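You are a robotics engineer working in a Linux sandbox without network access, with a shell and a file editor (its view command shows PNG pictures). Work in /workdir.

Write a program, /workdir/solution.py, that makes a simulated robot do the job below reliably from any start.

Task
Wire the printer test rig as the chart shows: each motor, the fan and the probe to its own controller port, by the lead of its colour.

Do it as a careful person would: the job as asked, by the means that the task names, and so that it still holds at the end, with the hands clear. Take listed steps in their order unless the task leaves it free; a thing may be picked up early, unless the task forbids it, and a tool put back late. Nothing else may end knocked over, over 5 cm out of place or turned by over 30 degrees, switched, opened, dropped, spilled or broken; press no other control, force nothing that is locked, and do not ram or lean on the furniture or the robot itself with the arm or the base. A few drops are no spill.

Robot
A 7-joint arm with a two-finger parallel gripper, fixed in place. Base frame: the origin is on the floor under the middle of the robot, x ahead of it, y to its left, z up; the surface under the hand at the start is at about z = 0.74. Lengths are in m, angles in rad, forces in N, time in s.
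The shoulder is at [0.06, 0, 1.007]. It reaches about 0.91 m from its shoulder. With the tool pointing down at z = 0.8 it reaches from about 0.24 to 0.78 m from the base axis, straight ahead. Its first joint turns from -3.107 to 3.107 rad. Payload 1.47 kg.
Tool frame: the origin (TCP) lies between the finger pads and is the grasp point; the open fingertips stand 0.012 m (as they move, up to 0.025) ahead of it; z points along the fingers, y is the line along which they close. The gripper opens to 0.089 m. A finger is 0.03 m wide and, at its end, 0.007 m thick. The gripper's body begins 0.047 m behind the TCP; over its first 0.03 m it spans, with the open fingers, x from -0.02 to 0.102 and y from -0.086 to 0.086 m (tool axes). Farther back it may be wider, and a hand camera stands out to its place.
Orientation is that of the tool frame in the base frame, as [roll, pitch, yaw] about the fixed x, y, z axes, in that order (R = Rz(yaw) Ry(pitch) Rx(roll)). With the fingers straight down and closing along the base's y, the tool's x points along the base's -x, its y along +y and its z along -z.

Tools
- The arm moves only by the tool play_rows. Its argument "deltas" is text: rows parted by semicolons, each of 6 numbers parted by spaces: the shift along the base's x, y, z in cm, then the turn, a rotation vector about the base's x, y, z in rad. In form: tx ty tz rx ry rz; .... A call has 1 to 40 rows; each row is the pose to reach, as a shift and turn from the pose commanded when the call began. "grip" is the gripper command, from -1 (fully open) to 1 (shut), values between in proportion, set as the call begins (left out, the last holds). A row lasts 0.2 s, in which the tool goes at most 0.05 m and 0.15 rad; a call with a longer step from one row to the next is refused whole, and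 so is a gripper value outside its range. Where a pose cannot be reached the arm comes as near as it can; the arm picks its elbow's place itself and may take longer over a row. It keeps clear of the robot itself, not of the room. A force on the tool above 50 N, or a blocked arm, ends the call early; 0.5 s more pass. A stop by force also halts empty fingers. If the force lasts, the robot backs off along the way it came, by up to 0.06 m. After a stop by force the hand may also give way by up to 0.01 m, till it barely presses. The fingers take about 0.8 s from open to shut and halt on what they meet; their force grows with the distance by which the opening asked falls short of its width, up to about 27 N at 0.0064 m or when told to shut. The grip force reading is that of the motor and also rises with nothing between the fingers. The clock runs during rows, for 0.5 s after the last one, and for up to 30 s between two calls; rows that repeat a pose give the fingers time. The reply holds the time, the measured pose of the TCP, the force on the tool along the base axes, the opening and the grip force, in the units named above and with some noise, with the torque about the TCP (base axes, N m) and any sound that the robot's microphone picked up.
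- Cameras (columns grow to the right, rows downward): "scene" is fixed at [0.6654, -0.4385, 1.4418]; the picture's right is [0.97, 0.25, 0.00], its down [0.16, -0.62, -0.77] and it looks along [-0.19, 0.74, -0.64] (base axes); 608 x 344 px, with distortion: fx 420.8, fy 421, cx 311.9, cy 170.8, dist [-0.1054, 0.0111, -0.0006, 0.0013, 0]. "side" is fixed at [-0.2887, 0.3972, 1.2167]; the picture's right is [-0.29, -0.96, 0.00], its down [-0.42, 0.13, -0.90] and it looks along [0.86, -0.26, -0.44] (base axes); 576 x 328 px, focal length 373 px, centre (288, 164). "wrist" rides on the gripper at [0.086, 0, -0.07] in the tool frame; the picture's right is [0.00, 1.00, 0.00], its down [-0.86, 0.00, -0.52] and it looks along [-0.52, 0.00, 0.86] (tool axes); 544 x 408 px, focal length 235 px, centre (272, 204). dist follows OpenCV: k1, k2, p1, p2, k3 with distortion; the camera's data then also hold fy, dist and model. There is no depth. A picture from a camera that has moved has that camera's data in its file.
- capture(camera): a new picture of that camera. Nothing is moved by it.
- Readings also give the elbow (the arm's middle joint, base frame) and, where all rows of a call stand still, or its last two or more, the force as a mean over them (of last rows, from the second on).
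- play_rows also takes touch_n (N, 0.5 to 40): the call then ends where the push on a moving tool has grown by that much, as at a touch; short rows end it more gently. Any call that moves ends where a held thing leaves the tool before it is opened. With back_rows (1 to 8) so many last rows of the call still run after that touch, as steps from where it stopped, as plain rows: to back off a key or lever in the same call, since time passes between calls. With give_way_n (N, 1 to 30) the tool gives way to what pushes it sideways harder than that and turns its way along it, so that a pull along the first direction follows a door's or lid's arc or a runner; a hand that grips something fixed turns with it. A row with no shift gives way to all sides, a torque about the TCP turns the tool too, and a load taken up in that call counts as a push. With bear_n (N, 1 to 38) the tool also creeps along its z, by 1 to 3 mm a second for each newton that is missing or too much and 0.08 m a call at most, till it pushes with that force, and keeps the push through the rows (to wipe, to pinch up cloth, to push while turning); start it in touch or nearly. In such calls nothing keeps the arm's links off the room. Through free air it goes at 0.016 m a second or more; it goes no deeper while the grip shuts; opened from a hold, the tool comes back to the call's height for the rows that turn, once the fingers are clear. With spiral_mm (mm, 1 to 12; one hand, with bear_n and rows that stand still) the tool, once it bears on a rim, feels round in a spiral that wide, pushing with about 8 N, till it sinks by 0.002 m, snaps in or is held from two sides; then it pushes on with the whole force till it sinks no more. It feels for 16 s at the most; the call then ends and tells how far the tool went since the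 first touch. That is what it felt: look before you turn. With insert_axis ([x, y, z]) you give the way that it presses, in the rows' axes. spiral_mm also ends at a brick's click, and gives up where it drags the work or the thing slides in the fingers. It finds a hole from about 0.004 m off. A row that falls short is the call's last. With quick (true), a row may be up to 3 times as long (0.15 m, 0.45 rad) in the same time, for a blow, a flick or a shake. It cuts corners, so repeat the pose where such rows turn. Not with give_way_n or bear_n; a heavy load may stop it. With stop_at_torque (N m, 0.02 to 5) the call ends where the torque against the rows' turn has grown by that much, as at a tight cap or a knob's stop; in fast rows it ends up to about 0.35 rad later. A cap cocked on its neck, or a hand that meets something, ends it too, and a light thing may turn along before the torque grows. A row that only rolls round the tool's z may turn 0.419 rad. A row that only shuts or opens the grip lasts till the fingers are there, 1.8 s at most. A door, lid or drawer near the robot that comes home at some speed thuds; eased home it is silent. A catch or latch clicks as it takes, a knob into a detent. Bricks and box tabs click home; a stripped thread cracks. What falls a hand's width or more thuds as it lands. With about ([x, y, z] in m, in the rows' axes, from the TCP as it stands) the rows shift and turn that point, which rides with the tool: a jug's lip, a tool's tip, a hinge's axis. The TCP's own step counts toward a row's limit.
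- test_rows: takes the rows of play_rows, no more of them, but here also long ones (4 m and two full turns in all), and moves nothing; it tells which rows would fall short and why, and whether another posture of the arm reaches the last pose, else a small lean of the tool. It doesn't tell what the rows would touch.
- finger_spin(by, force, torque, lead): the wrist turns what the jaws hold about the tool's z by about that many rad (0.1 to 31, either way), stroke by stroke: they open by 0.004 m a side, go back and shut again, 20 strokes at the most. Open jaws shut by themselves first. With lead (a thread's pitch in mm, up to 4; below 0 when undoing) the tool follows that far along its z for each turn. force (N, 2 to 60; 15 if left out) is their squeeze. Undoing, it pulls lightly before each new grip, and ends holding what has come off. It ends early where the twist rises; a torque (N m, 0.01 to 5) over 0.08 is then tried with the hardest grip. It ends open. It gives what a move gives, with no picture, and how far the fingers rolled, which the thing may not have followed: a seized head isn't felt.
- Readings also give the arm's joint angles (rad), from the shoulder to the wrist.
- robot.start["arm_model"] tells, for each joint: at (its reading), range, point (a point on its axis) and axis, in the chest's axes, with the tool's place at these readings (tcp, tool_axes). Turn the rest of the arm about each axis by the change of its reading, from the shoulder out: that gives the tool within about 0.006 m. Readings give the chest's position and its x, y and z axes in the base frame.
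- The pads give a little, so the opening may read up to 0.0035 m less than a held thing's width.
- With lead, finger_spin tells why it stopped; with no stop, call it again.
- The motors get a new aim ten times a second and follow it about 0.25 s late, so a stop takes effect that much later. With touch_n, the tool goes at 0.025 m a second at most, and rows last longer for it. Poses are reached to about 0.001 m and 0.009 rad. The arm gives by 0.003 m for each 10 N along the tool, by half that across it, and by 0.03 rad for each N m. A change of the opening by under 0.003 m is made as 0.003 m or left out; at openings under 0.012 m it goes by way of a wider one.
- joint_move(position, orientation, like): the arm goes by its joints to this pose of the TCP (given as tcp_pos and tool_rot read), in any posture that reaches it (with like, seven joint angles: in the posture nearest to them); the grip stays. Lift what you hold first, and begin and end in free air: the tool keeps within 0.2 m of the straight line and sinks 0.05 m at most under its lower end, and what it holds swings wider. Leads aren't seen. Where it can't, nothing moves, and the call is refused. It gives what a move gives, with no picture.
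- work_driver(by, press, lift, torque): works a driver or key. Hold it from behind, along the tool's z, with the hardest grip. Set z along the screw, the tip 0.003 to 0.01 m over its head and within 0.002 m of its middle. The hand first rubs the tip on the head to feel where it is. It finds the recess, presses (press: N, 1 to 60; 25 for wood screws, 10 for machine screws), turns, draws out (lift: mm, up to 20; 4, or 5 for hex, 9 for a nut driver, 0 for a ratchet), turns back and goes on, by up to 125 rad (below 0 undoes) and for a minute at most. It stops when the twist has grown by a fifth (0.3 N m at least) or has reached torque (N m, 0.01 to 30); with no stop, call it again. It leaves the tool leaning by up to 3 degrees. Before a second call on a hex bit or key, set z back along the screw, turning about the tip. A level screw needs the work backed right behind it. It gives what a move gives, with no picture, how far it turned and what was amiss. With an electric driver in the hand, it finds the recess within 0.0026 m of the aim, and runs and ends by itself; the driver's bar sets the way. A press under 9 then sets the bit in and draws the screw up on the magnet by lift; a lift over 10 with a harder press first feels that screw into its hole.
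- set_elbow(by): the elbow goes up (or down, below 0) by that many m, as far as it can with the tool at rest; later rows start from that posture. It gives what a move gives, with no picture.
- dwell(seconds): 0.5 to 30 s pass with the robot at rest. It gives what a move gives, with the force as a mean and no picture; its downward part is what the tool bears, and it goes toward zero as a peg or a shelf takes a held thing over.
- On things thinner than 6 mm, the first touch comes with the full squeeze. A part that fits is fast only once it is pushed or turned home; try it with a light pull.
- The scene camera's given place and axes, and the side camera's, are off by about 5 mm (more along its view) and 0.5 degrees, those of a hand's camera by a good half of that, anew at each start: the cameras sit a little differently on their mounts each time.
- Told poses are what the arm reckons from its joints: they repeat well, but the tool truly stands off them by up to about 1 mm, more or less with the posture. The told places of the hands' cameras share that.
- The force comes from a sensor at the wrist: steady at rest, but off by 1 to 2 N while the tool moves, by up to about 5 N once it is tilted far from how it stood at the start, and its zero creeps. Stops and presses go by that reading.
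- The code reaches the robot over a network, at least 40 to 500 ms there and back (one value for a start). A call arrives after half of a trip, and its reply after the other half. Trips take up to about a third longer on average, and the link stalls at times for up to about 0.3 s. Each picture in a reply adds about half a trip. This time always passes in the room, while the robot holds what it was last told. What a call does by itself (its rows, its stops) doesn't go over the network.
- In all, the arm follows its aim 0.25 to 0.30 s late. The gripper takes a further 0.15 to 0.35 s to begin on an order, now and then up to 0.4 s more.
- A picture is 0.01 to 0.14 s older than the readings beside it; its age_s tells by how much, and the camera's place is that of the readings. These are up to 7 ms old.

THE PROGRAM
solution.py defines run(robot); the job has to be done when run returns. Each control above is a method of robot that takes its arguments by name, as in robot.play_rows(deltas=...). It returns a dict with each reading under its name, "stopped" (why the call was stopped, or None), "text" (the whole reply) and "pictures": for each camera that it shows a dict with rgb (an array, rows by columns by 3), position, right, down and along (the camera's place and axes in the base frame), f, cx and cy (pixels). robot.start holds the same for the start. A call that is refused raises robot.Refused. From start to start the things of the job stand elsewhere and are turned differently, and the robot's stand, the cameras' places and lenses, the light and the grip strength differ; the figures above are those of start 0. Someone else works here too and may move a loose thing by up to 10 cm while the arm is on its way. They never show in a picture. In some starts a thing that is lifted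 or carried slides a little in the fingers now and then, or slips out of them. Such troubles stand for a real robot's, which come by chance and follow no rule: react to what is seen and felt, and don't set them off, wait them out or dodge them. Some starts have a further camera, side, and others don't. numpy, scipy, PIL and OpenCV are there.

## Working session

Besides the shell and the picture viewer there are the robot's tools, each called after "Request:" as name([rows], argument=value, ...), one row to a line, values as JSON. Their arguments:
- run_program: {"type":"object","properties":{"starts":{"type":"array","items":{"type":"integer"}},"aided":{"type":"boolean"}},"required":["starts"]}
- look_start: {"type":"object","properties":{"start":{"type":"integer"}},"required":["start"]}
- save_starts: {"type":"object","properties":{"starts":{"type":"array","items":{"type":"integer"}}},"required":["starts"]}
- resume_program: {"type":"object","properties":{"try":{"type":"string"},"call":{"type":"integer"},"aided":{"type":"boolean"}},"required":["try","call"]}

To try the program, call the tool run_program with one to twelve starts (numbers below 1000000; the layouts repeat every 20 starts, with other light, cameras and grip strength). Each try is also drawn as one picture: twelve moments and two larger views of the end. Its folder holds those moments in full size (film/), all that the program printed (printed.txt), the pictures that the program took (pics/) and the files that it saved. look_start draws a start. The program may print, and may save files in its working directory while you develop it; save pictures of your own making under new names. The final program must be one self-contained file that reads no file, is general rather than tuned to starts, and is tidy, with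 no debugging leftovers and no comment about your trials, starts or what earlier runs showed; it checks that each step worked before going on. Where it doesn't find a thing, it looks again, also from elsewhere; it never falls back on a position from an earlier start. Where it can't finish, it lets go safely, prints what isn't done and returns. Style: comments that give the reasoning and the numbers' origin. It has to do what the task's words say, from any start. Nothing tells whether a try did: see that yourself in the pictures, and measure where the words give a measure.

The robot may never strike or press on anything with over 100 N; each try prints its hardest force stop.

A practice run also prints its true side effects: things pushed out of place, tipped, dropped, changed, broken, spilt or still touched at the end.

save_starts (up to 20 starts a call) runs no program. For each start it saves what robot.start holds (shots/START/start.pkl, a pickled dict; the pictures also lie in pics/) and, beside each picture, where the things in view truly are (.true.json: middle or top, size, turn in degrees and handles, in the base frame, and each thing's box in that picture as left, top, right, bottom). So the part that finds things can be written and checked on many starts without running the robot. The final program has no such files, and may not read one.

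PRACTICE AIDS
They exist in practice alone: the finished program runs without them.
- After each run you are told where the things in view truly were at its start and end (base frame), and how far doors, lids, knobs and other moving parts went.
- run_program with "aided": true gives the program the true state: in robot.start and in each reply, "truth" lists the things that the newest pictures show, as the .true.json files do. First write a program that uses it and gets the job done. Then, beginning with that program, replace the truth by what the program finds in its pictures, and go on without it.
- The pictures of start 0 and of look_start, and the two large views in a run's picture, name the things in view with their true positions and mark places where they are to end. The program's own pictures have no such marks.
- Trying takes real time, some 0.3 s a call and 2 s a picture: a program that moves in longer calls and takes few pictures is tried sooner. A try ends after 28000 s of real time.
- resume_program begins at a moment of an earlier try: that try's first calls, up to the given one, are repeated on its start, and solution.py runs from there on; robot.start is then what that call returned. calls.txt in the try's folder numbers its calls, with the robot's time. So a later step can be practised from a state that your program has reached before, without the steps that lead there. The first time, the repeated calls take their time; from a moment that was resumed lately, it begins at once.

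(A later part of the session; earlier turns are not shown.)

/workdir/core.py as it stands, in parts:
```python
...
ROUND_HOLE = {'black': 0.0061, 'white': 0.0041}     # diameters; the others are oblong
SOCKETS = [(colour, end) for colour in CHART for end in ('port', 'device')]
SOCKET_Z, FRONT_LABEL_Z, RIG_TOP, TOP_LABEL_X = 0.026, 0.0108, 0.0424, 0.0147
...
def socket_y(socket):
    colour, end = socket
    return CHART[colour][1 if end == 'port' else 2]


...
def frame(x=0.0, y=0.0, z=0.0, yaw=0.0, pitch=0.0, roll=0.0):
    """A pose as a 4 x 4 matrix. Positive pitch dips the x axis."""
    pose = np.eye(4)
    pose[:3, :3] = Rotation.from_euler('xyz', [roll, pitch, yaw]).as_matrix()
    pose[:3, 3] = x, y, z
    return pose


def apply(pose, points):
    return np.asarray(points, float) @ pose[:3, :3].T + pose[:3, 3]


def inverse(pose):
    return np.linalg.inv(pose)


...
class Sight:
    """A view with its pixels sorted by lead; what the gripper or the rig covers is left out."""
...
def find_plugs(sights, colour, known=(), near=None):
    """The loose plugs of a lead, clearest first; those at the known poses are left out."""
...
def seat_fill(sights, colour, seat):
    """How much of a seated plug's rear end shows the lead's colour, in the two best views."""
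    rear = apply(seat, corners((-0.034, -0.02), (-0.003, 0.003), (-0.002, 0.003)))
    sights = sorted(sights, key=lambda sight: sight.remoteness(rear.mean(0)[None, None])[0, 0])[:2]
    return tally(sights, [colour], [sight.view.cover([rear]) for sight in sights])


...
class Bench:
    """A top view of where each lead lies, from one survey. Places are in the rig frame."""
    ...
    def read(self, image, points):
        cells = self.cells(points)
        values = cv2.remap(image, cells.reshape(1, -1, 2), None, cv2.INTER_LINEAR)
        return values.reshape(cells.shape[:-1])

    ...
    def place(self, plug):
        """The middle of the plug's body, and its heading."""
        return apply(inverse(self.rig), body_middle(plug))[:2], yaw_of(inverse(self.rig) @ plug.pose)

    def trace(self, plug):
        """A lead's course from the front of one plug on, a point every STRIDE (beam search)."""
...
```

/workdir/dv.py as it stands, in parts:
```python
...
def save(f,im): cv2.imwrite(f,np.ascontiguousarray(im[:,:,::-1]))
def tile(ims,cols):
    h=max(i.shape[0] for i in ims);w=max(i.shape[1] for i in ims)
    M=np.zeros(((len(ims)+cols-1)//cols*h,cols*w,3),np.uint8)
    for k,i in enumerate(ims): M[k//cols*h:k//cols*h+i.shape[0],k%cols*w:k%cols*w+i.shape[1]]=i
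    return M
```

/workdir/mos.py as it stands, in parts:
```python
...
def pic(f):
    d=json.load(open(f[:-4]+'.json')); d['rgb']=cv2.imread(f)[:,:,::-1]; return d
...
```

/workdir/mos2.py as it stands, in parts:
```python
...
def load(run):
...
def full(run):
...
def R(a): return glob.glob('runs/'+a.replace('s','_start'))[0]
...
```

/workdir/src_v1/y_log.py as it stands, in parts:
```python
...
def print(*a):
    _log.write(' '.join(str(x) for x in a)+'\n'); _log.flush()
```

View /workdir/v/a.png

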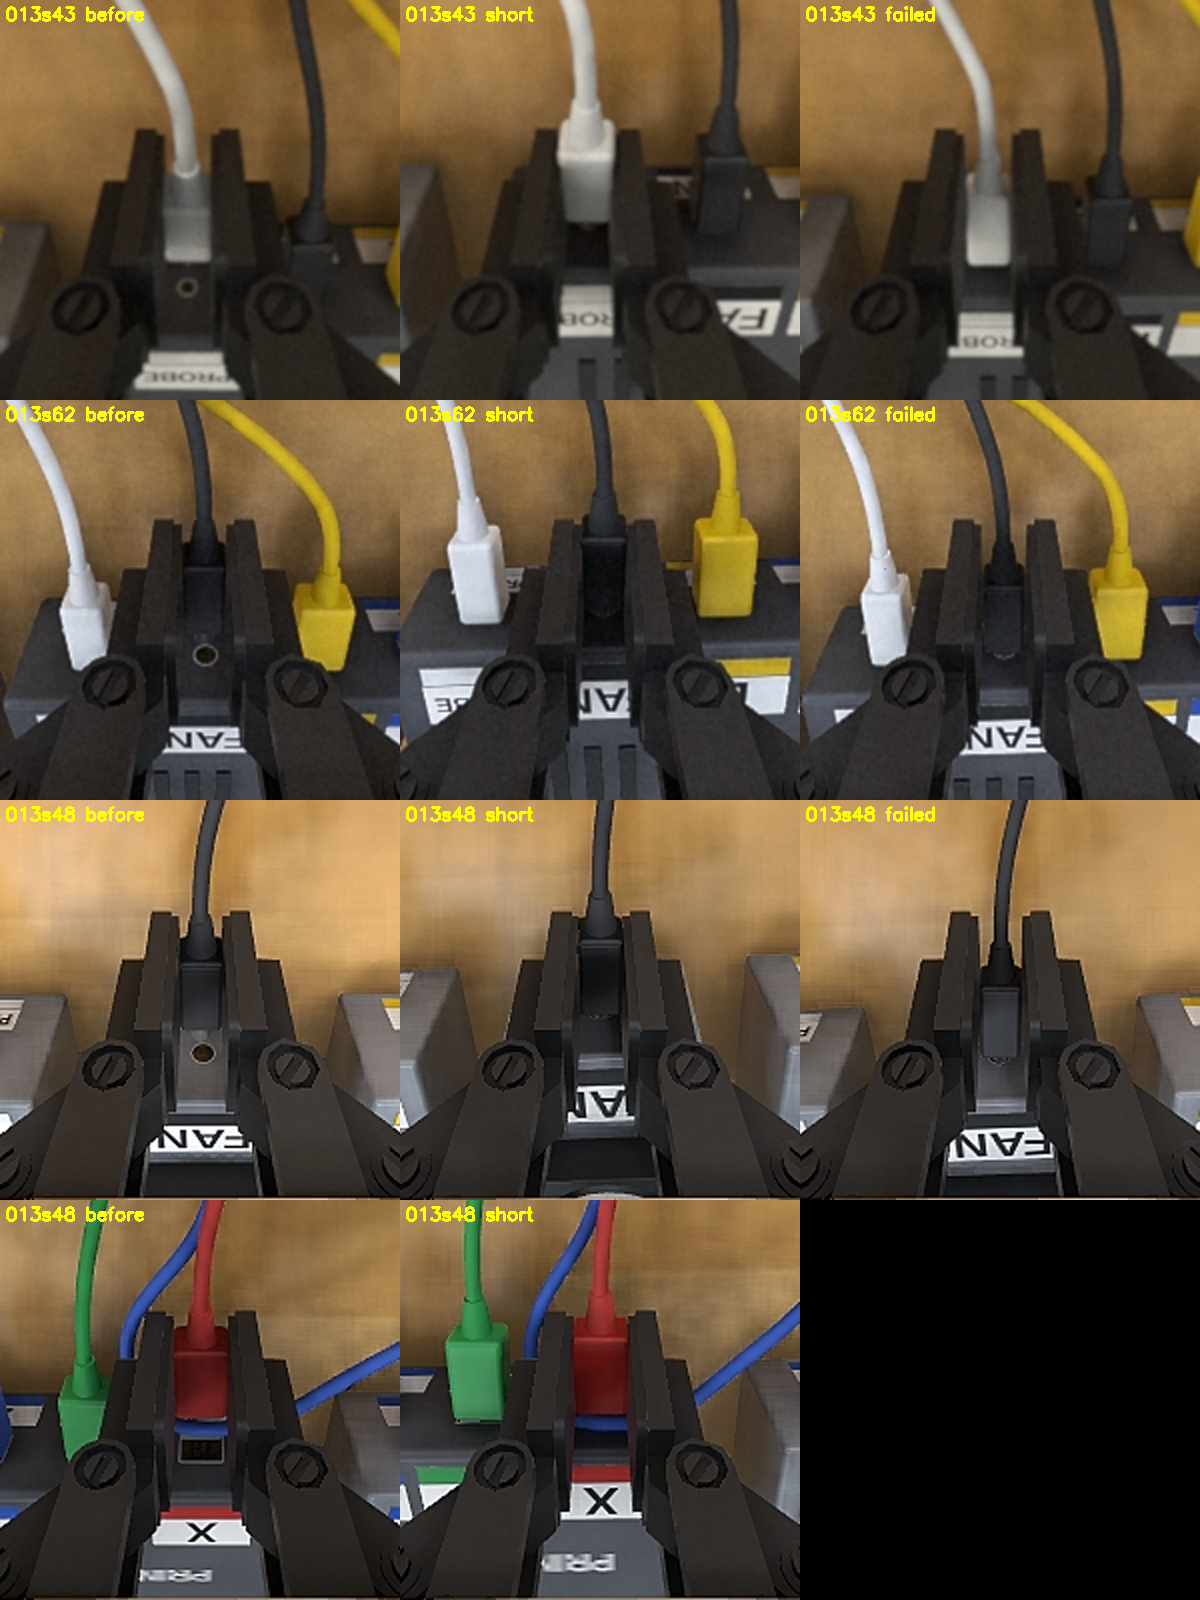

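```bash
cd /workdir && cat > nf2.py <<'E'
import sys,pickle,numpy as np,glob
from core import *
np.set_printoptions(precision=1,suppress=True,linewidth=200)
for run in sorted(glob.glob('runs/013*')):
    N=pickle.load(open(run+'/notes.pkl','rb'))
    for i,n in enumerate(N):
        if n['what'] in('short','failed'):
            s=n['state']; r,p,y=s['tool_rot']; P=inverse(n['rig'])@frame(*s['tcp_pos'],y,p,r)
            Q=P@inverse(n['hold'])
            print(run[-2:],n['what'],1000*Q[:3,3],'lean',np.degrees(np.arctan2(n['hold'][0,2],-n['hold'][2,2])).round(),np.array(s['wrist_force']),s['gripper_width'],s['gripper_force'],s['stopped'])
E
python3 nf2.py; grep -B3 -A1 "push False" runs/013*/log.txt | grep -E "grip|push" | cut -c1-130
```

```text
41 short [  4.1 -85.4  25.3] lean 0.0 [-5.4 -2.5 -3.5] 0.0121 27.7 None
43 short [  5.6 -85.4  28. ] lean 0.0 [-4.1 -1.8 -2.8] 0.012 27.8 None
43 failed [-13.2 -85.2  33.4] lean 0.0 [-3.5 -0.8  0.9] 0.012 15.9 None
48 short [   1.9 -234.5   25.9] lean 0.0 [-7.  -3.6 -4. ] 0.0121 27.8 None
48 failed [ -16.1 -233.3   26.9] lean 0.0 [-1.8 -1.7 -0.4] 0.0121 15.3 None
48 short [ 0.3 85.5 24.4] lean 0.0 [-1.7  1.4 -0.1] 0.0152 27.7 stopped in row 2: the arm was blocked; the commanded pose is now the measured one
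62 short [  2.6 -50.1  26.8] lean 0.0 [-6.1 -3.3 -3.3] 0.0119 27.7 None
62 failed [-16.  -49.9  30.4] lean 0.0 [-2.9 -1.8 -1.3] 0.0119 17.1 None
67 short [  -2.1 -234.6   26. ] lean 0.0 [-6.5 -2.8 -2.2] 0.0119 28.4 None
69 short [   4.9 -158.8   25.5] lean 0.0 [-1.3 -0.3 -6.3] 0.0147 28.4 None
69 short [  6.  160.7  26.2] lean 0.0 [-1.9  2.7 -3.4] 0.0152 27.6 None
69 short [  4.5 -50.1  26.1] lean 0.0 [-3.   0.5 -1.4] 0.012 27.8 None
runs/013_start41/log.txt-  grip False -0.0001 0.0121
runs/013_start41/log.txt:  push False -8.2:-1,-0,-0 -8.2:-7,2,3 -8.2:-13,3,5 -8.1:-19,4,6 -8.2:-24,4,7 -8.1:-27,4,6 -8.0:-30,4,6 -
runs/013_start41/log.txt-  push True -3.1:-0,-1,-0 -2.7:-5,0,1 -2.6:-8,0,2 -2.5:-14,1,3 -2.5:-19,3,5 -2.3:-24,3,6 -0.0:-25,2,4
runs/013_start43/log.txt-  grip False -0.0002 0.012
runs/013_start43/log.txt:  push False -8.9:-1,-0,0 -8.9:-8,1,3 -8.9:-14,1,6 -8.8:-20,3,7 -9.0:-23,2,6 -8.9:-28,3,7 -8.8:-30,2,5 -8
runs/013_start43/log.txt:  push False -4.0:-0,-0,0 -3.5:-5,1,2 -3.0:-8,-0,2 -0.0:-9,0,3 0.8:-12,0,4 3.6:-12,-0,3 7.6:-10,-0,2
runs/013_start48/log.txt-  grip False -0.0 0.0121
runs/013_start48/log.txt:  push False -4.1:-1,0,1 -4.2:-6,2,3 -4.2:-12,4,5 -4.1:-17,6,5 -4.2:-20,5,5 -4.5:-23,4,4 -4.5:-27,4,4 -3.
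runs/013_start48/log.txt:  push False -1.3:0,-3,0 -1.2:-4,-1,1 -1.4:-8,0,2 -0.9:-12,1,1 -0.3:-14,1,1 1.9:-16,1,1 4.5:-16,1,1
runs/013_start48/log.txt-  grip True 0.0034 0.0152
runs/013_start48/log.txt:  push False -5.1:-1,1,1 -5.1:-6,0,4 -5.2:-13,-0,5 -5.2:-18,-0,6 -5.0:-23,-0,7 -4.2:-25,-0,6 -4.1:-29,-0,
runs/013_start48/log.txt-  push True -6.9:0,-1,0 -4.2:-1,-0,1 -4.2:-6,-0,2 -4.1:-11,-0,3 -4.2:-16,-0,5 -3.1:-19,-0,5 -2.6:-26,-0,6
runs/013_start62/log.txt-  grip True 0.0048 0.0119
runs/013_start62/log.txt:  push False -6.0:1,0,1 -6.0:-6,2,3 -6.0:-13,4,6 -6.0:-17,4,6 -5.8:-21,4,6 -5.8:-27,6,6 -5.6:-30,6,6 -5.6
runs/013_start62/log.txt:  push False -3.7:0,-3,2 -3.7:-7,-0,3 -3.6:-10,0,3 -2.8:-12,-1,2 -0.8:-15,-0,2 2.4:-14,-0,2 4.5:-15,0,2
runs/013_start67/log.txt-  grip False -0.0003 0.0119
runs/013_start67/log.txt:  push False -3.9:-1,0,0 -4.0:-8,5,3 -4.0:-14,6,5 -3.9:-17,4,5 -3.8:-20,5,4 -3.7:-26,6,6 -3.2:-23,1,2 -3.
runs/013_start67/log.txt-  push True -1.9:0,-0,-0 -1.4:-3,0,-0 -1.2:-6,0,1 -0.8:-10,2,2 -0.7:-14,2,2 -0.3:-19,2,4 0.2:-22,2,4 0.3:
runs/013_start69/log.txt-  grip True 0.0009 0.0152
runs/013_start69/log.txt:  push False -7.0:-1,1,0 -7.1:-8,0,4 -7.0:-16,-0,7 -7.3:-21,-0,7 -7.0:-25,-0,6 -6.3:-31,-0,8 -5.6:-30,-1,
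runs/013_start69/log.txt-  push True -6.5:0,-0,0 -4.1:-1,-0,0 -3.9:-6,0,1 -3.0:-10,0,2 -0.7:-12,-1,2 1.9:-13,-1,3
runs/013_start69/log.txt-  grip True 0.0051 0.0147
runs/013_start69/log.txt:  push False -4.5:-6,3,-5 -4.5:-12,0,-2 -4.5:-19,-3,2 -4.4:-26,-5,3 -3.8:-30,-5,3 -3.5:-32,-5,4 -3.0:-33,
runs/013_start69/log.txt-  push True -5.7:0,0,0 -3.8:-2,0,1 -3.7:-7,-1,2 -3.0:-10,-0,1 -2.4:-15,-1,3 -2.2:-21,-3,4 -2.3:-24,-4,5 -
runs/013_start69/log.txt-  grip False -0.0 0.012
runs/013_start69/log.txt:  push False -5.1:0,1,0 -5.0:-7,-1,3 -5.1:-14,-3,5 -5.1:-21,-4,6 -5.1:-27,-4,7 -4.9:-30,-4,6 -4.0:-33,-3,
runs/013_start69/log.txt-  push True -6.2:-0,-0,0 -4.8:-3,-0,0 -4.6:-10,-1,2 -3.7:-15,-1,3 -3.1:-19,-2,3 -0.3:-18,-2,2
```

```bash
cd /workdir && for r in runs/013*; do echo $r; grep -B2 -E "did not get the cable|slipped" $r/log.txt | grep -v "^--" | grep -v TROUBLE| cut -c1-200; done; cat mos2.py; head -3 runs/013_start62/log.txt | cut -c1-200
```

```text
runs/013_start41
runs/013_start43
LAY green bend 104 [-0.229  0.152] -82 -> [-0.29   0.185] -17 0.241
  cable 0.0045 0.0 [ 0.  -0.7  1.6]
LAY green bend 100 [-0.244  0.168] 16 -> [-0.305  0.135] 0 0.223
  cable 0.0046 0.0004 [-0.3 -0.6  1.3]
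LAY green drag 0 [0.018 0.02 ] 180 -> [-0.032 -0.03 ] 180 0.0
  cable 0.0418 0.0 [-0.3 -0.9  1.9]
LAY green drag 0 [0.038 0.006] 171 -> [-0.012 -0.044] 171 0.0
  cable 0.0419 0.0 [ 0.  -1.1  1.7]
runs/013_start46
LAY white bend 99 [-0.281 -0.214] 12 -> [-0.28  -0.225] 0 0.223
  cable 0.0024 0.0 [ 0.1 -0.4  0.9]
LAY white bend 83 [-0.293 -0.21 ] 10 -> [-0.275 -0.235] 0 0.223
  cable 0.0036 0.0 [0.1 0.3 0.1]
runs/013_start48
runs/013_start50
runs/013_start62
LAY yellow bend 73 [-0.169  0.063] 39 -> [-0.28 -0.09] 0 0.223
  cable 0.0047 0.0 [0.  0.4 0.6]
LAY black drag 0 [-0.198 -0.372] 39 -> [-0.248 -0.272] 39 0.0
  cable 0.0042 0.0 [-0.4 -0.1  0.9]
LAY black drag 0 [-0.177 -0.361] 34 -> [-0.227 -0.251] 34 0.0
  cable 0.004 0.0 [-0.2 -0.2  0.5]
LAY black drag 0 [-0.16  -0.346] 35 -> [-0.22  -0.246] 35 0.0
  cable 0.004 0.0 [-0.8  0.3  0.1]
LAY black drag 0 [-0.207 -0.391] 67 -> [-0.267 -0.291] 67 0.0
  cable 0.0053 0.0 [-0.4  0.   0.6]
LAY black drag 0 [-0.138 -0.336] 32 -> [-0.188 -0.226] 32 0.0
  cable 0.0039 0.0 [-0.6 -0.2  0.7]
runs/013_start67
runs/013_start69
LAY blue end 0 [ 0.051 -0.002] 161 -> [-0.16  0.16] 0 0.089
  cable 0.0434 0.0 [ 0.8 -0.9  0. ]
# mos2.py run:idx,idx ... full surveys
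from mos import *
def load(run):
    rig,fix,mount=pickle.load(open(run+'/cal.pkl','rb'))
    fs=sorted(glob.glob(run+'/pics/*_wrist.png'),key=lambda f:int(f.split('/')[-1].split('_')[0]))
    S=[];cur=[]
    for f in fs+[None]:
        ok=False
        if f:
            v=View(pic(f),fix,mount,0.089); v.call=int(f.split('/')[-1].split('_')[0]); ok=abs((inverse(rig)@v.tool)[2,3]-0.2)<0.006
        if cur and (not ok or v.call-cur[-1].call>9 or len(cur)==6): S.append(cur); cur=[]
        if ok: cur.append(v)
    return rig,S
def mosaic2(vs,rig,step=0.0016):
    pts=grid(rig@frame(-0.185,0,0.006,yaw=-np.pi/2,roll=np.pi),spaced(0.41,step),spaced(0.215,step))
    best=np.full(pts.shape[:2],1e9); im=np.zeros(pts.shape,np.uint8)
    for v in vs:
        d=np.linalg.norm(pts-v.pose[:3,3],axis=-1)+v.sample(v.gripper_mask().astype(np.float32),pts,5.0)
        m=d<best; im[m]=v.sample(v.rgb,pts)[m]; best=np.minimum(best,d)
    return im
def full(run):
    rig,fix,mount=pickle.load(open(run+'/cal.pkl','rb'))
    fs=sorted(glob.glob(run+'/pics/*_wrist.png'),key=lambda f:int(f.split('/')[-1].split('_')[0]))
    V=[]
    for f in fs:
        d=json.load(open(f[:-4]+'.json')); d['rgb']=np.zeros((1,1,3),np.uint8); t=inverse(rig)@View(d,fix,mount).tool
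        V.append((f,t[:3,3]))
    S=[];i=0
    while i+6<=len(V):
        P=np.array([p for _,p in V[i:i+6]])
        if (abs(P[:,2]-0.2)<0.006).all() and P[0,0]>-0.14 and P[1,0]<-0.2 and P[2,0]<-0.2 and P[5,0]<-0.2:
            vs=[]
            for f,_ in V[i:i+6]:
                v=View(pic(f),fix,mount,0.089); v.call=int(f.split('/')[-1].split('_')[0]); vs.append(v)
            S.append(vs); i+=6
        else: i+=1
    return rig,S
def R(a): return glob.glob('runs/'+a.replace('s','_start'))[0]
if __name__=='__main__':
    ims=[]
    for a in sys.argv[1:]:
        run,sel=a.split(':'); run=R(run); rig,S=full(run)
        for i in sel.split(','):
            i=min(int(i),len(S)-1)
            im=mosaic2(S[i],rig); cv2.putText(im,'%s #%d call %s'%(run.split('start')[1],i,S[i][0].call),(3,262),0,.5,(0,0,0)); ims.append(im)
    save('v/a.png',tile(ims,3))
rig [ 0.618 -0.292  0.738] -0.0011787025922271811
SURVEY 0 56 0.0 0.0 0.0 0.0 0.0 0.0 0.0 0.0 0.0 0.0 0.0 0.0
  costs {'red': 0.48, 'gre': 0.44, 'blu': 0.42, 'yel': 0.3, 'bla': 0.6, 'whi': 0.4}
```

```bash
cd /workdir && python3 mos2.py 013s62:0,7,12 013s43:4,8,9 013s46:5,8,9 013s69:3,4,6
```

```text
(no output)
```

View /workdir/v/a.png

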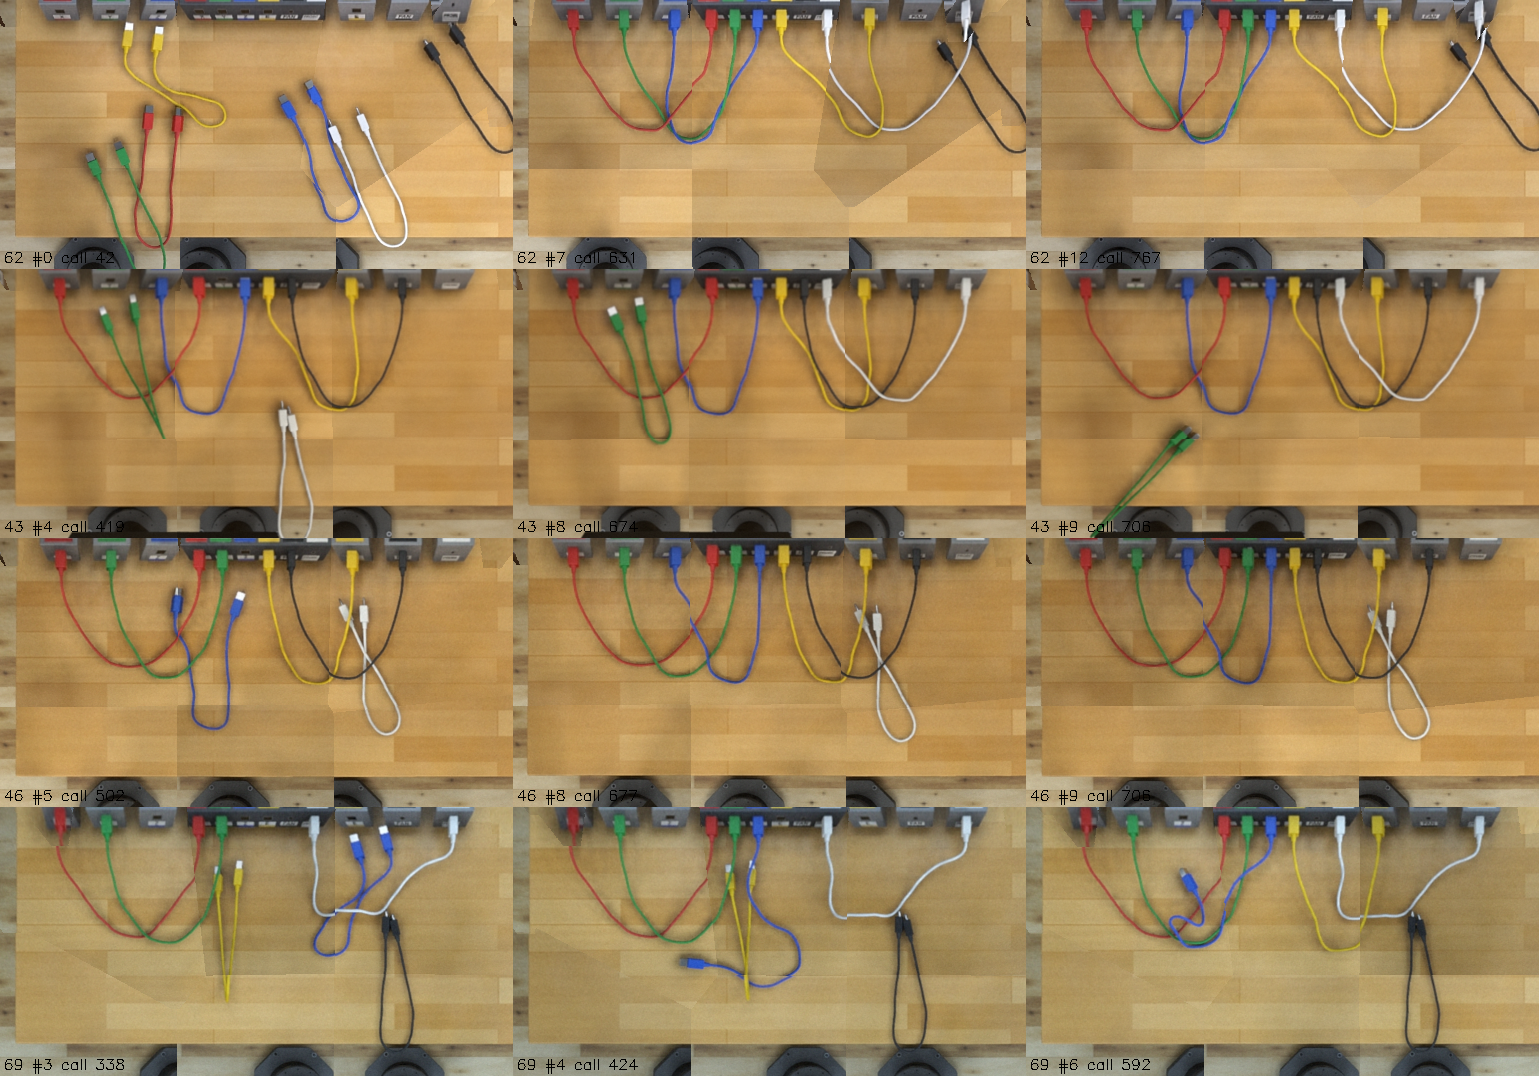

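```bash
cd /workdir && grep -h -B1 "  cable" runs/013*/log.txt | grep -v "^--" | paste - - | awk '{for(i=1;i<=NF;i++) if($i=="cable") print $3, $(i+1), $(i+2)}' | sort -k1,1 -k2,2g | awk '{printf "%s:%s/%s  ", substr($1,1,1),$2*1000,$3*1000}'; echo; cat tc.py
```

```text
b:-6.8/2.4  b:-6.4/2.3  b:-0.9/3.6  b:-0.6/3.6  b:-0.5/3.2  b:-0.5/3.2  b:-0.5/3.6  b:-0.4/3.6  b:-0.3/2.9  b:-0.3/3.6  b:-0.3/3.6  b:-0.2/3.6  b:-0.1/3.6  b:-0.1/3.6  b:0/3.6  b:0/3.6  b:0.1/3.6  b:0.1/3.6  b:0.4/2.9  b:0.4/3.6  b:0.5/3.1  b:0.6/3.5  b:0.6/3.5  b:0.7/3.5  b:0.7/3.6  b:0.7/3.6  b:0.7/3.7  b:0.7/3.7  b:0.8/2.8  b:0.8/2.8  b:0.8/2.8  b:0.8/3.5  b:0.8/3.5  b:0.8/3.5  b:0.8/3.7  b:0.8/3.7  b:0.9/3.5  b:0.9/3.5  b:0.9/3.7  b:1/3.2  b:1/3.6  b:1.1/3.5  b:1.1/3.6  b:1.1/3.6  b:1.2/3.6  b:1.2/3.6  b:1.3/3.5  b:1.5/3.2  b:1.6/3.6  b:1.7/1.6  b:1.7/3.2  b:1.7/3.6  b:1.7/3.6  b:1.7/3.6  b:2/3.3  b:2/3.6  b:2.4/0  b:3.3/3.2  b:3.4/3.2  b:3.6/0  b:4.5/0  b:4.6/0.4  b:4.6/1.8  b:4.7/0  d:-6.5/2.8  d:-0.7/3.6  d:0.8/3.5  d:3.7/0.7  d:3.9/0  d:4/0  d:4/0  d:4.2/0  d:5.3/0  d:41.8/0  d:41.9/0  e:-0.8/3.2  e:-0.6/2.9  e:-0.6/3.6  e:0.4/3.6  e:0.7/3.6  e:0.9/3.1  e:0.9/3.2  e:0.9/3.5  e:1/2.5  e:1/3.5  e:1.1/3.5  e:2/3.6  e:3.5/2.7  e:5.3/2.5  e:43.4/0  
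# tc.py run:idx,... : planner on saved surveys (nothing wired assumed unless seen)
from tb import *
from mos2 import full,R,mosaic2
def show(V,rig):
    S=[Sight(v,rig) for v in V]; b=Bench(S,rig,np.array([0.06,0,1.0]))
    seat=lambda s:rig@frame(0,socket_y(s),SOCKET_Z)
    wired=[s for s in SOCKETS if seat_fill(S,s[0],seat(s))>0.6]
    P={c:find_plugs(S,c,[seat(s) for s in wired if s[0]==c])[:2-sum(s[0]==c for s in wired)] for c in CHART}
    C=b.courses(P); im=paint_bench(b)
    for c,course in C.items():
        r=b.relay(c,course,[s for s in SOCKETS if s[0]==c and s not in wired],[],0)
        cv2.polylines(im,[px(b,course)],False,(0,200,200),1)
        cv2.polylines(im,[px(b,apply(r.grip@frame(yaw=r.turn),[(-.015,.016,0),(.015,.016,0),(.015,-.016,0),(-.015,-.016,0)]))],True,COL[c],1)
        if r.length: cv2.polylines(im,[px(b,apply(r.drop,[(r.length-.035,.042,0),(0,.02,0),(0,-.02,0),(r.length-.035,-.042,0)]))],False,COL[c],1)
        else: cv2.arrowedLine(im,tuple(map(int,px(b,r.grip[:2,3]))),tuple(map(int,px(b,r.drop[:2,3]))),COL[c],2)
        print(c[:3]+('>' if not r.length else ''),'%.2f'%r.cost,end='; ')
    print(); return im
if __name__=='__main__':
    ims=[]
    for a in sys.argv[1:]:
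        run,sel=a.split(':'); rig,S=full(R(run))
        for i in sel.split(','): ims.append(show(S[int(i)],rig))
    save('v/a.png',tile(ims,2))
```

```bash
cd /workdir && grep -A4 "SURVEY 9 " runs/013_start43/log.txt | cut -c1-200;  grep -A4 "SURVEY 6 " runs/013_start69/log.txt | cut -c1-200; cat > t12.py <<'E'
from tb import *
from mos2 import full,R,mosaic2
for a,c in (('013s43:9','green'),('013s43:10','green'),('013s69:6','blue')):
    run,i=a.split(':'); rig,S=full(R(run)); V=S[int(i)]
    S=[Sight(v,rig) for v in V]; b=Bench(S,rig,np.array([0.06,0,1.0]))
    seat=lambda s:rig@frame(0,socket_y(s),SOCKET_Z)
    wired=[s for s in SOCKETS if seat_fill(S,s[0],seat(s))>0.6]
    for p in find_plugs(S,c,[seat(s) for s in wired if s[0]==c]):
        print(a,b.place(p),p.fill,p.free, b.read(b.maps[c],b.trace(p)).sum())
E
python3 t12.py; python3 tc.py 013s43:9,10 013s69:6,7
```

```text
SURVEY 9 1167 *0.9 *0.9 0.0 0.0 *1.0 *0.9 *1.0 *0.9 *0.8 *0.8 1.0 *1.0
  costs {'gre': 1.23}
LAY green drag 0 [0.018 0.02 ] 180 -> [-0.032 -0.03 ] 180 0.0
  cable 0.0418 0.0 [-0.3 -0.9  1.9]
TROUBLE the fingers did not get the cable alone
SURVEY 6 1026 *0.9 *0.9 *0.9 *0.8 *0.9 0.0 *1.0 *0.9 0.0 0.0 *1.0 *0.9
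  costs {'blu': 0.16, 'bla': 0.53}
LAY blue end 0 [ 0.051 -0.002] 161 -> [-0.16  0.16] 0 0.089
  cable 0.0434 0.0 [ 0.8 -0.9  0. ]
TROUBLE the fingers did not get the cable alone
013s43:9 (array([-0.2458,  0.1648]), np.float64(1.4915157078823487)) 0.9365388527894631 True 6.446928
013s43:10 (array([-0.246 ,  0.1645]), np.float64(1.4765157078823488)) 0.9426130639617573 True 6.4456234
013s69:6 (array([-0.004,  0.017]), np.float64(2.8067363298426224)) 0.9871904875102796 True 2.6875
013s69:6 (array([-0.0917,  0.1495]), np.float64(0.5141406152485768)) 0.9777634372914813 True 69.33927
gre> 1.23; 
gre> 1.17; 
blu 0.16; bla 0.53; 
blu 0.21; bla 0.55; 
```

View /workdir/v/a.png

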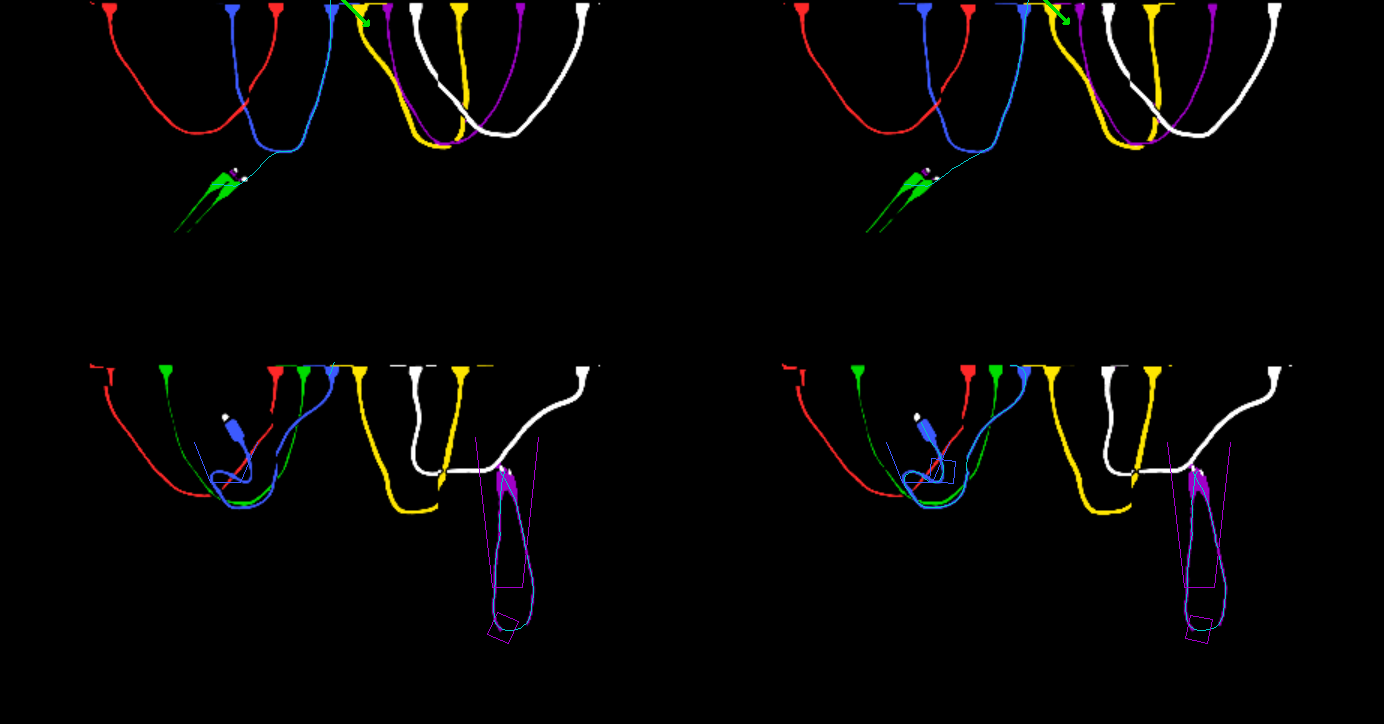

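```bash
cd /workdir && grep -B1 "not lie free" runs/013*/log.txt | grep plugs | cut -c1-170; python3 mos2.py 013s41:1,4,11,12 013s43:6 013s46:1 013s48:1 013s50:4 013s67:1,3,5,10
```

```text
runs/013_start41/log.txt-  plugs [(array([-0.104, -0.109]), -10, True, False), (array([-0.1  , -0.218]), -4, True, True)]
runs/013_start41/log.txt-  plugs [(array([-0.127,  0.305]), -21, True, True), (array([-0.078,  0.223]), -8, True, False)]
runs/013_start41/log.txt-  plugs [(array([-0.114, -0.161]), -16, True, True), (array([-0.085, -0.276]), -1, True, False)]
runs/013_start41/log.txt-  plugs [(array([-0.108, -0.165]), 16, True, True)]
runs/013_start43/log.txt-  plugs [(array([-0.089, -0.206]), -2, True, True), (array([-0.071, -0.187]), 1, True, True)]
runs/013_start46/log.txt-  plugs [(array([-0.08,  0.03]), -13, True, True), (array([-0.075,  0.123]), -4, True, False)]
runs/013_start48/log.txt-  plugs [(array([-0.107,  0.191]), 19, True, False), (array([-0.109,  0.093]), 8, True, True)]
runs/013_start50/log.txt-  plugs [(array([-0.101, -0.142]), 10, True, True), (array([-0.099, -0.053]), 6, True, False)]
runs/013_start67/log.txt-  plugs [(array([-0.099, -0.176]), -5, True, True), (array([-0.104, -0.293]), -4, True, False)]
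runs/013_start67/log.txt-  plugs [(array([-0.182, -0.073]), -17, True, True)]
runs/013_start67/log.txt-  plugs [(array([-0.112, -0.293]), -4, True, False), (array([-0.113, -0.177]), -9, True, True)]
runs/013_start67/log.txt-  plugs [(array([-0.132, -0.167]), 4, True, True)]
runs/013_start67/log.txt-  plugs [(array([-0.137,  0.117]), -26, True, False), (array([-0.101, -0.009]), -26, True, True)]
```

View /workdir/v/a.png

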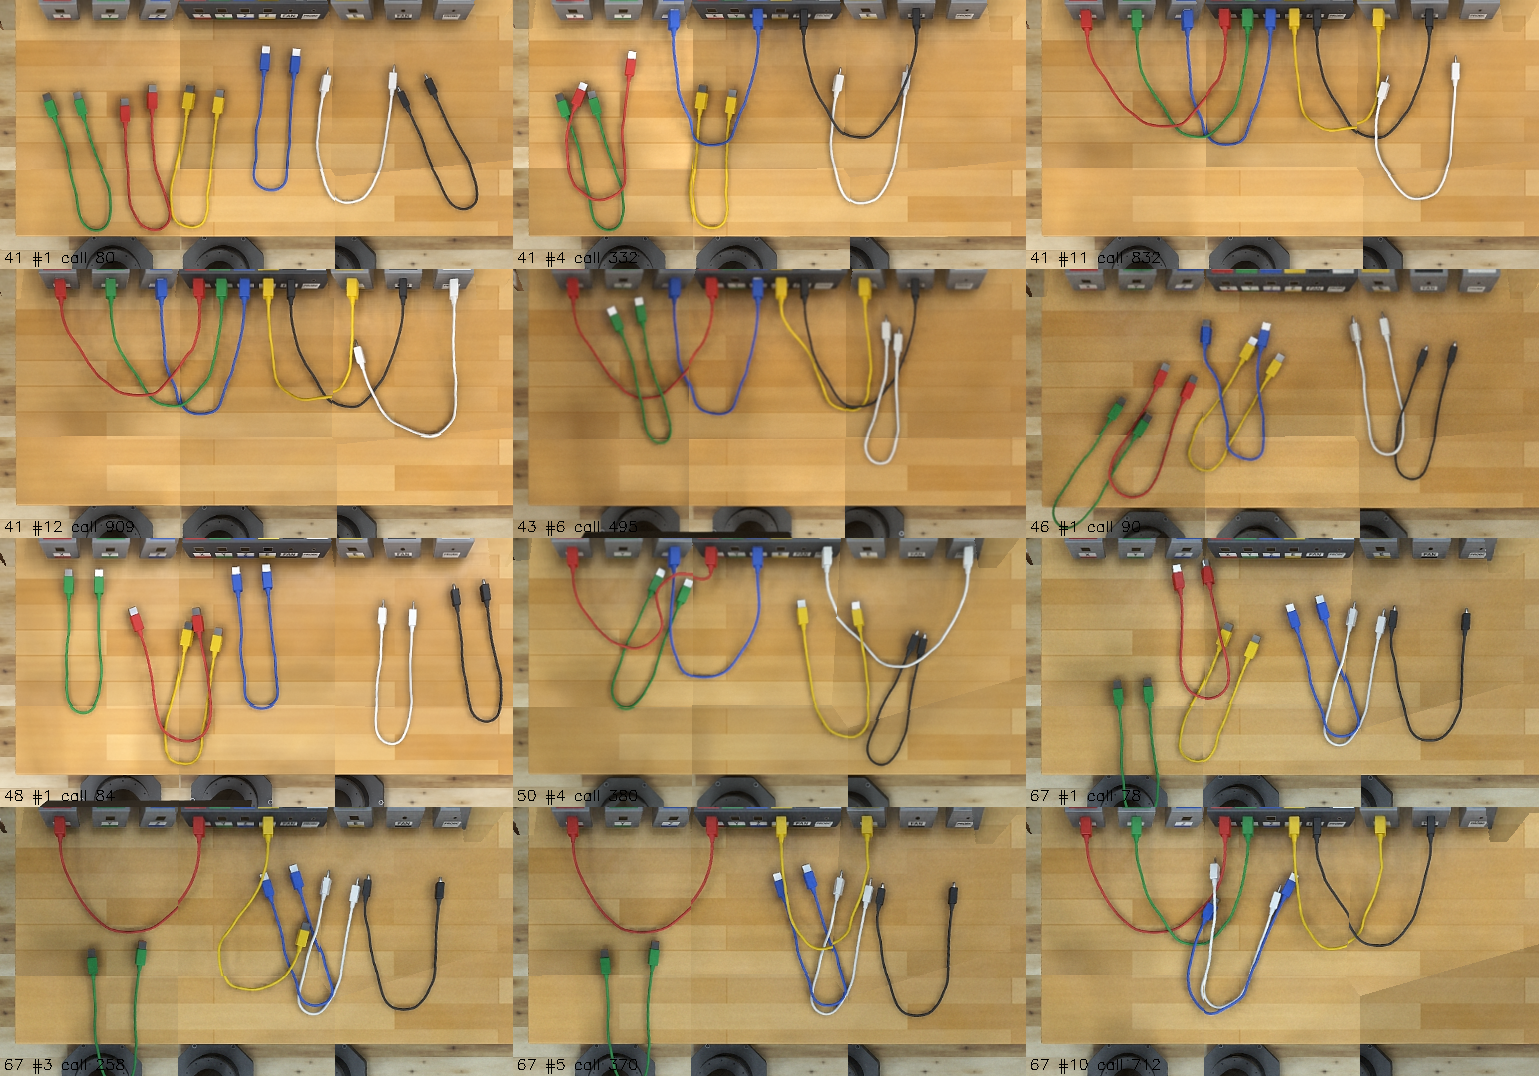

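```bash
cd /workdir && cat > t13.py <<'E'
import re,glob,numpy as np
from core import *
np.set_printoptions(precision=0,suppress=True,linewidth=200)
num=r'-?\d+\.?\d*'
D={}
for f in sorted(glob.glob('runs/01[3-9]*/log.txt')):
    last=None
    for l in open(f):
        if l.startswith('LAY'):
            w=l.split(); v=[float(x) for x in re.findall(num,l)]; last=(w[1],w[2],v)
        elif l.startswith('  plugs') and last:
            c,kind,v=last; last=None
            P=[np.array([float(x) for x in re.findall(num,m)]) for m in re.findall(r'array\(\[(.*?)\]',l)]
            drop=frame(v[4],v[5],0,np.radians(v[6]))
            Q=sorted([apply(inverse(drop),(*p,0))[:2]*1000-(1000*(v[7]-0.035),0) for p in P],key=lambda q:q[1])
            if kind=='bend' and len(Q)==2: D.setdefault('round' if c in ROUND_HOLE else 'usb',[]).append(np.r_[Q[0],Q[1]])
            if kind=='end' and len(Q)==1: D.setdefault('end',[]).append(Q[0])
for k,v in D.items():
    v=np.array(v); print(k,len(v)); print(np.percentile(v,[10,25,50,75,90],axis=0).T)
E
python3 t13.py
```

```text
round 21
[[-18. -11.  -5.  -2.   4.]
 [-67. -62. -57. -41. -35.]
 [-23. -15.  -5.  -2.   5.]
 [ 37.  40.  57.  59.  62.]]
usb 38
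[[-42. -26. -12.  -3.   3.]
 [-59. -48. -40. -29. -24.]
 [-41. -27.  -9.   2.   4.]
 [ 34.  45.  50.  62.  68.]]
end 14
[[-15. -12.  -4.   1.   3.]
 [-24. -10.  -4.   5.  13.]]
```

```bash
cd /workdir && grep -B5 -E "not get the plug|no posture|is caught" runs/013*/log.txt | grep -v push | cut -c10-200; python3 mos2.py 013s41:4,5 013s69:4,5,6,7,8,9 013s67:11,12,13,14
```

```text
start41/log.txt-  laid 0.0032
start41/log.txt-  plugs [(array([-0.151, -0.033]), 9, True, False), (array([-0.198, -0.124]), 22, True, False)]
start41/log.txt-WIRE device
start41/log.txt-  wide 0.0187
start41/log.txt-  grip True 0.0043 0.0193
start41/log.txt:TROUBLE the fingers did not get the plug alone

start67/log.txt-  touch -11.0 -> -2.0  it sank and bears again, or is held from two sides; the commanded pose i
start67/log.txt-  plugs [(array([-0.04 , -0.239]), 12, True, False)]
start67/log.txt-WIRE port
start67/log.txt-  grip True 0.0054 0.0119
start67/log.txt:TROUBLE the lead is caught: stopped in row 1: the force on the tool changed by as much as was asked; the commanded pos

start69/log.txt-  grip False 0.0001 0.0152
start69/log.txt-  touch -8.1 -> 0.6  it sank and bears again, or is held from two sides; the commanded pose i
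start69/log.txt-  plugs [(array([-0.22 ,  0.119]), 84, True, False)]
start69/log.txt-WIRE device
start69/log.txt:TROUBLE no posture carries the plug to its socket

start69/log.txt-  laid 0.0035
start69/log.txt-  plugs [(array([-0.099,  0.158]), 29, True, False)]
start69/log.txt-WIRE device
start69/log.txt-  wide 0.0187
start69/log.txt-  grip True 0.004 0.0192
start69/log.txt:TROUBLE the fingers did not get the plug alone

start69/log.txt-  laid 0.0025
start69/log.txt-  plugs [(array([-0.079,  0.127]), 10, True, False)]
start69/log.txt-WIRE device
start69/log.txt-  wide 0.0192
start69/log.txt-  grip True 0.0048 0.0192
start69/log.txt:TROUBLE the fingers did not get the plug alone
```

View /workdir/v/a.png

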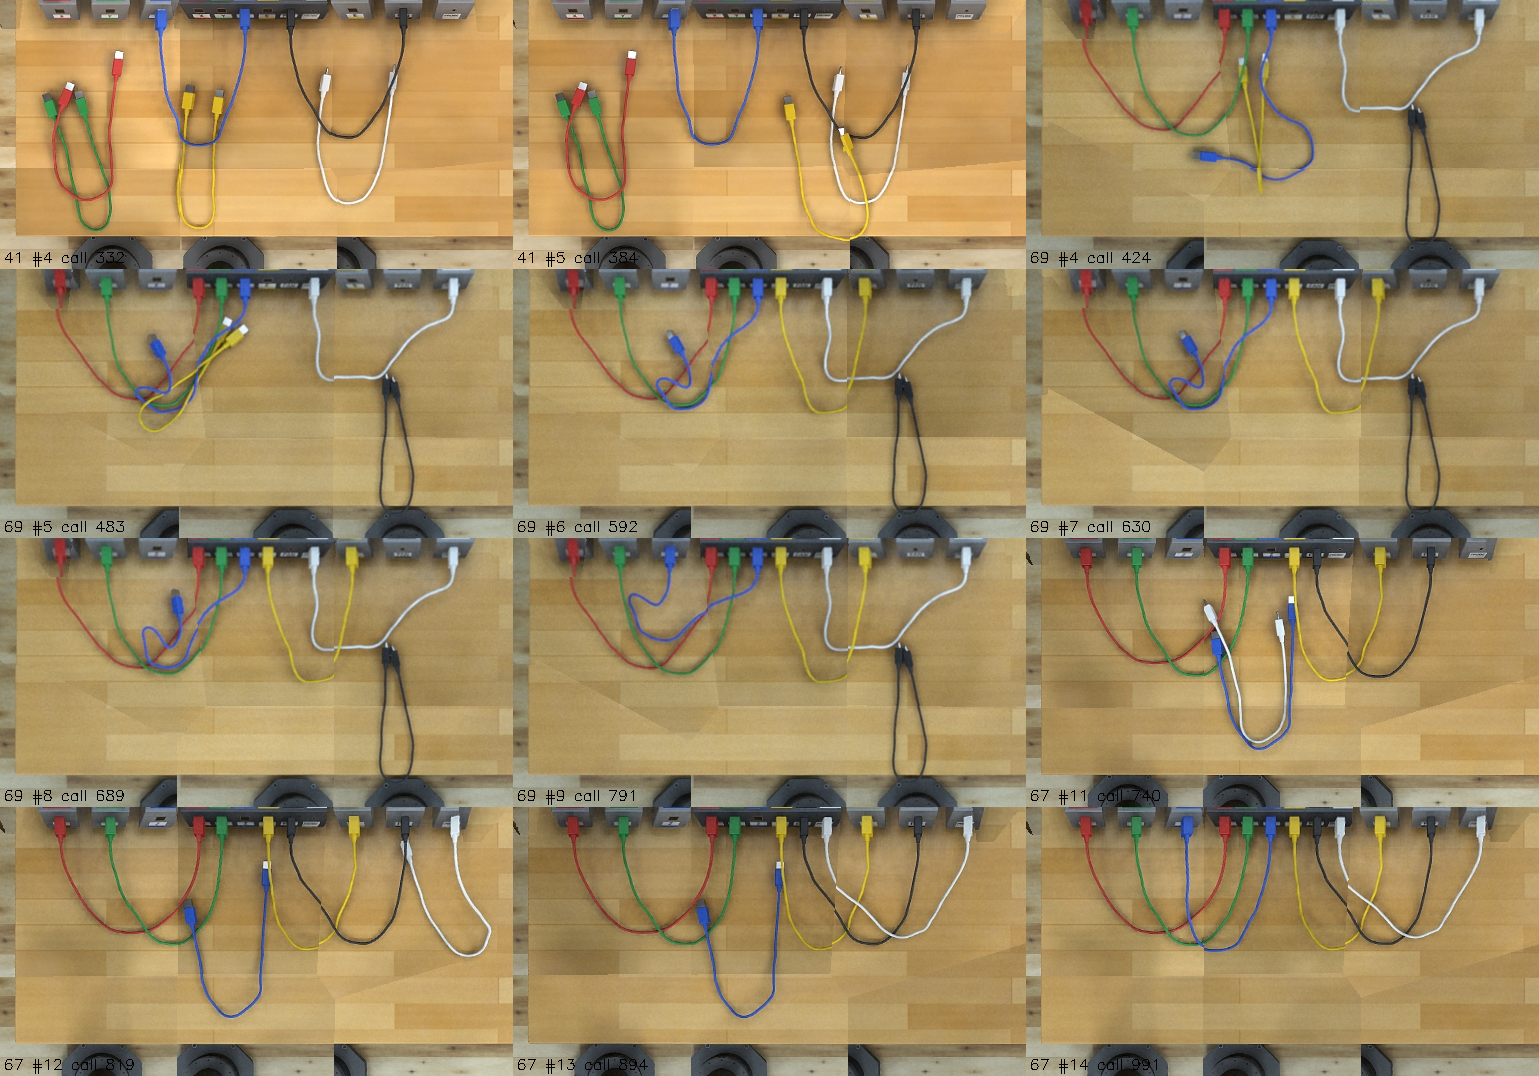

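```bash
cd /workdir && grep -A12 "SURVEY 6 " runs/013_start48/log.txt | cut -c1-150; cat > t14.py <<'E'
from mos2 import *
run=R('013s48'); rig,S=full(run)
a,b=S[6][-1].call,S[7][0].call
fs=[f for f in sorted(glob.glob(run+'/pics/*_wrist.png'),key=lambda f:int(f.split('/')[-1].split('_')[0])) if a<int(f.split('/')[-1].split('_')[0])<b]
save('v/a.png',tile([np.array(pic(f)['rgb']) for f in fs[:6]],3))
E
python3 t14.py
```

```text
SURVEY 6 948 0.0 0.0 *0.9 *0.9 *0.9 *0.9 0.0 0.0 *0.9 *0.9 *0.9 *0.9
  costs {'red': 0.48, 'yel': 0.64}
LAY red bend 74 [-0.293  0.119] 7 -> [-0.295  0.215] 0 0.223
  cable 0.0005 0.0031 [ 0.5  0.3 -0.3]
  laid 0.0031
  plugs [(array([-0.103,  0.262]), 8, True, False), (array([-0.133,  0.172]), 11, True, False)]
WIRE device
  grip False 0.0003 0.0149
  touch -11.5 -> -5.6  it sank and bears again, or is held from two sides; the commanded pose i
  push True -5.6:-0,1,0 -5.5:-7,-1,3 -5.5:-13,-1,6 -4.7:-16,-1,6 -4.6:-21,-2,6 -0.7:-18,-0,2
  plugs [(array([-0.13 ,  0.158]), -29, True, False)]
WIRE port
  grip True 0.0034 0.0152
```

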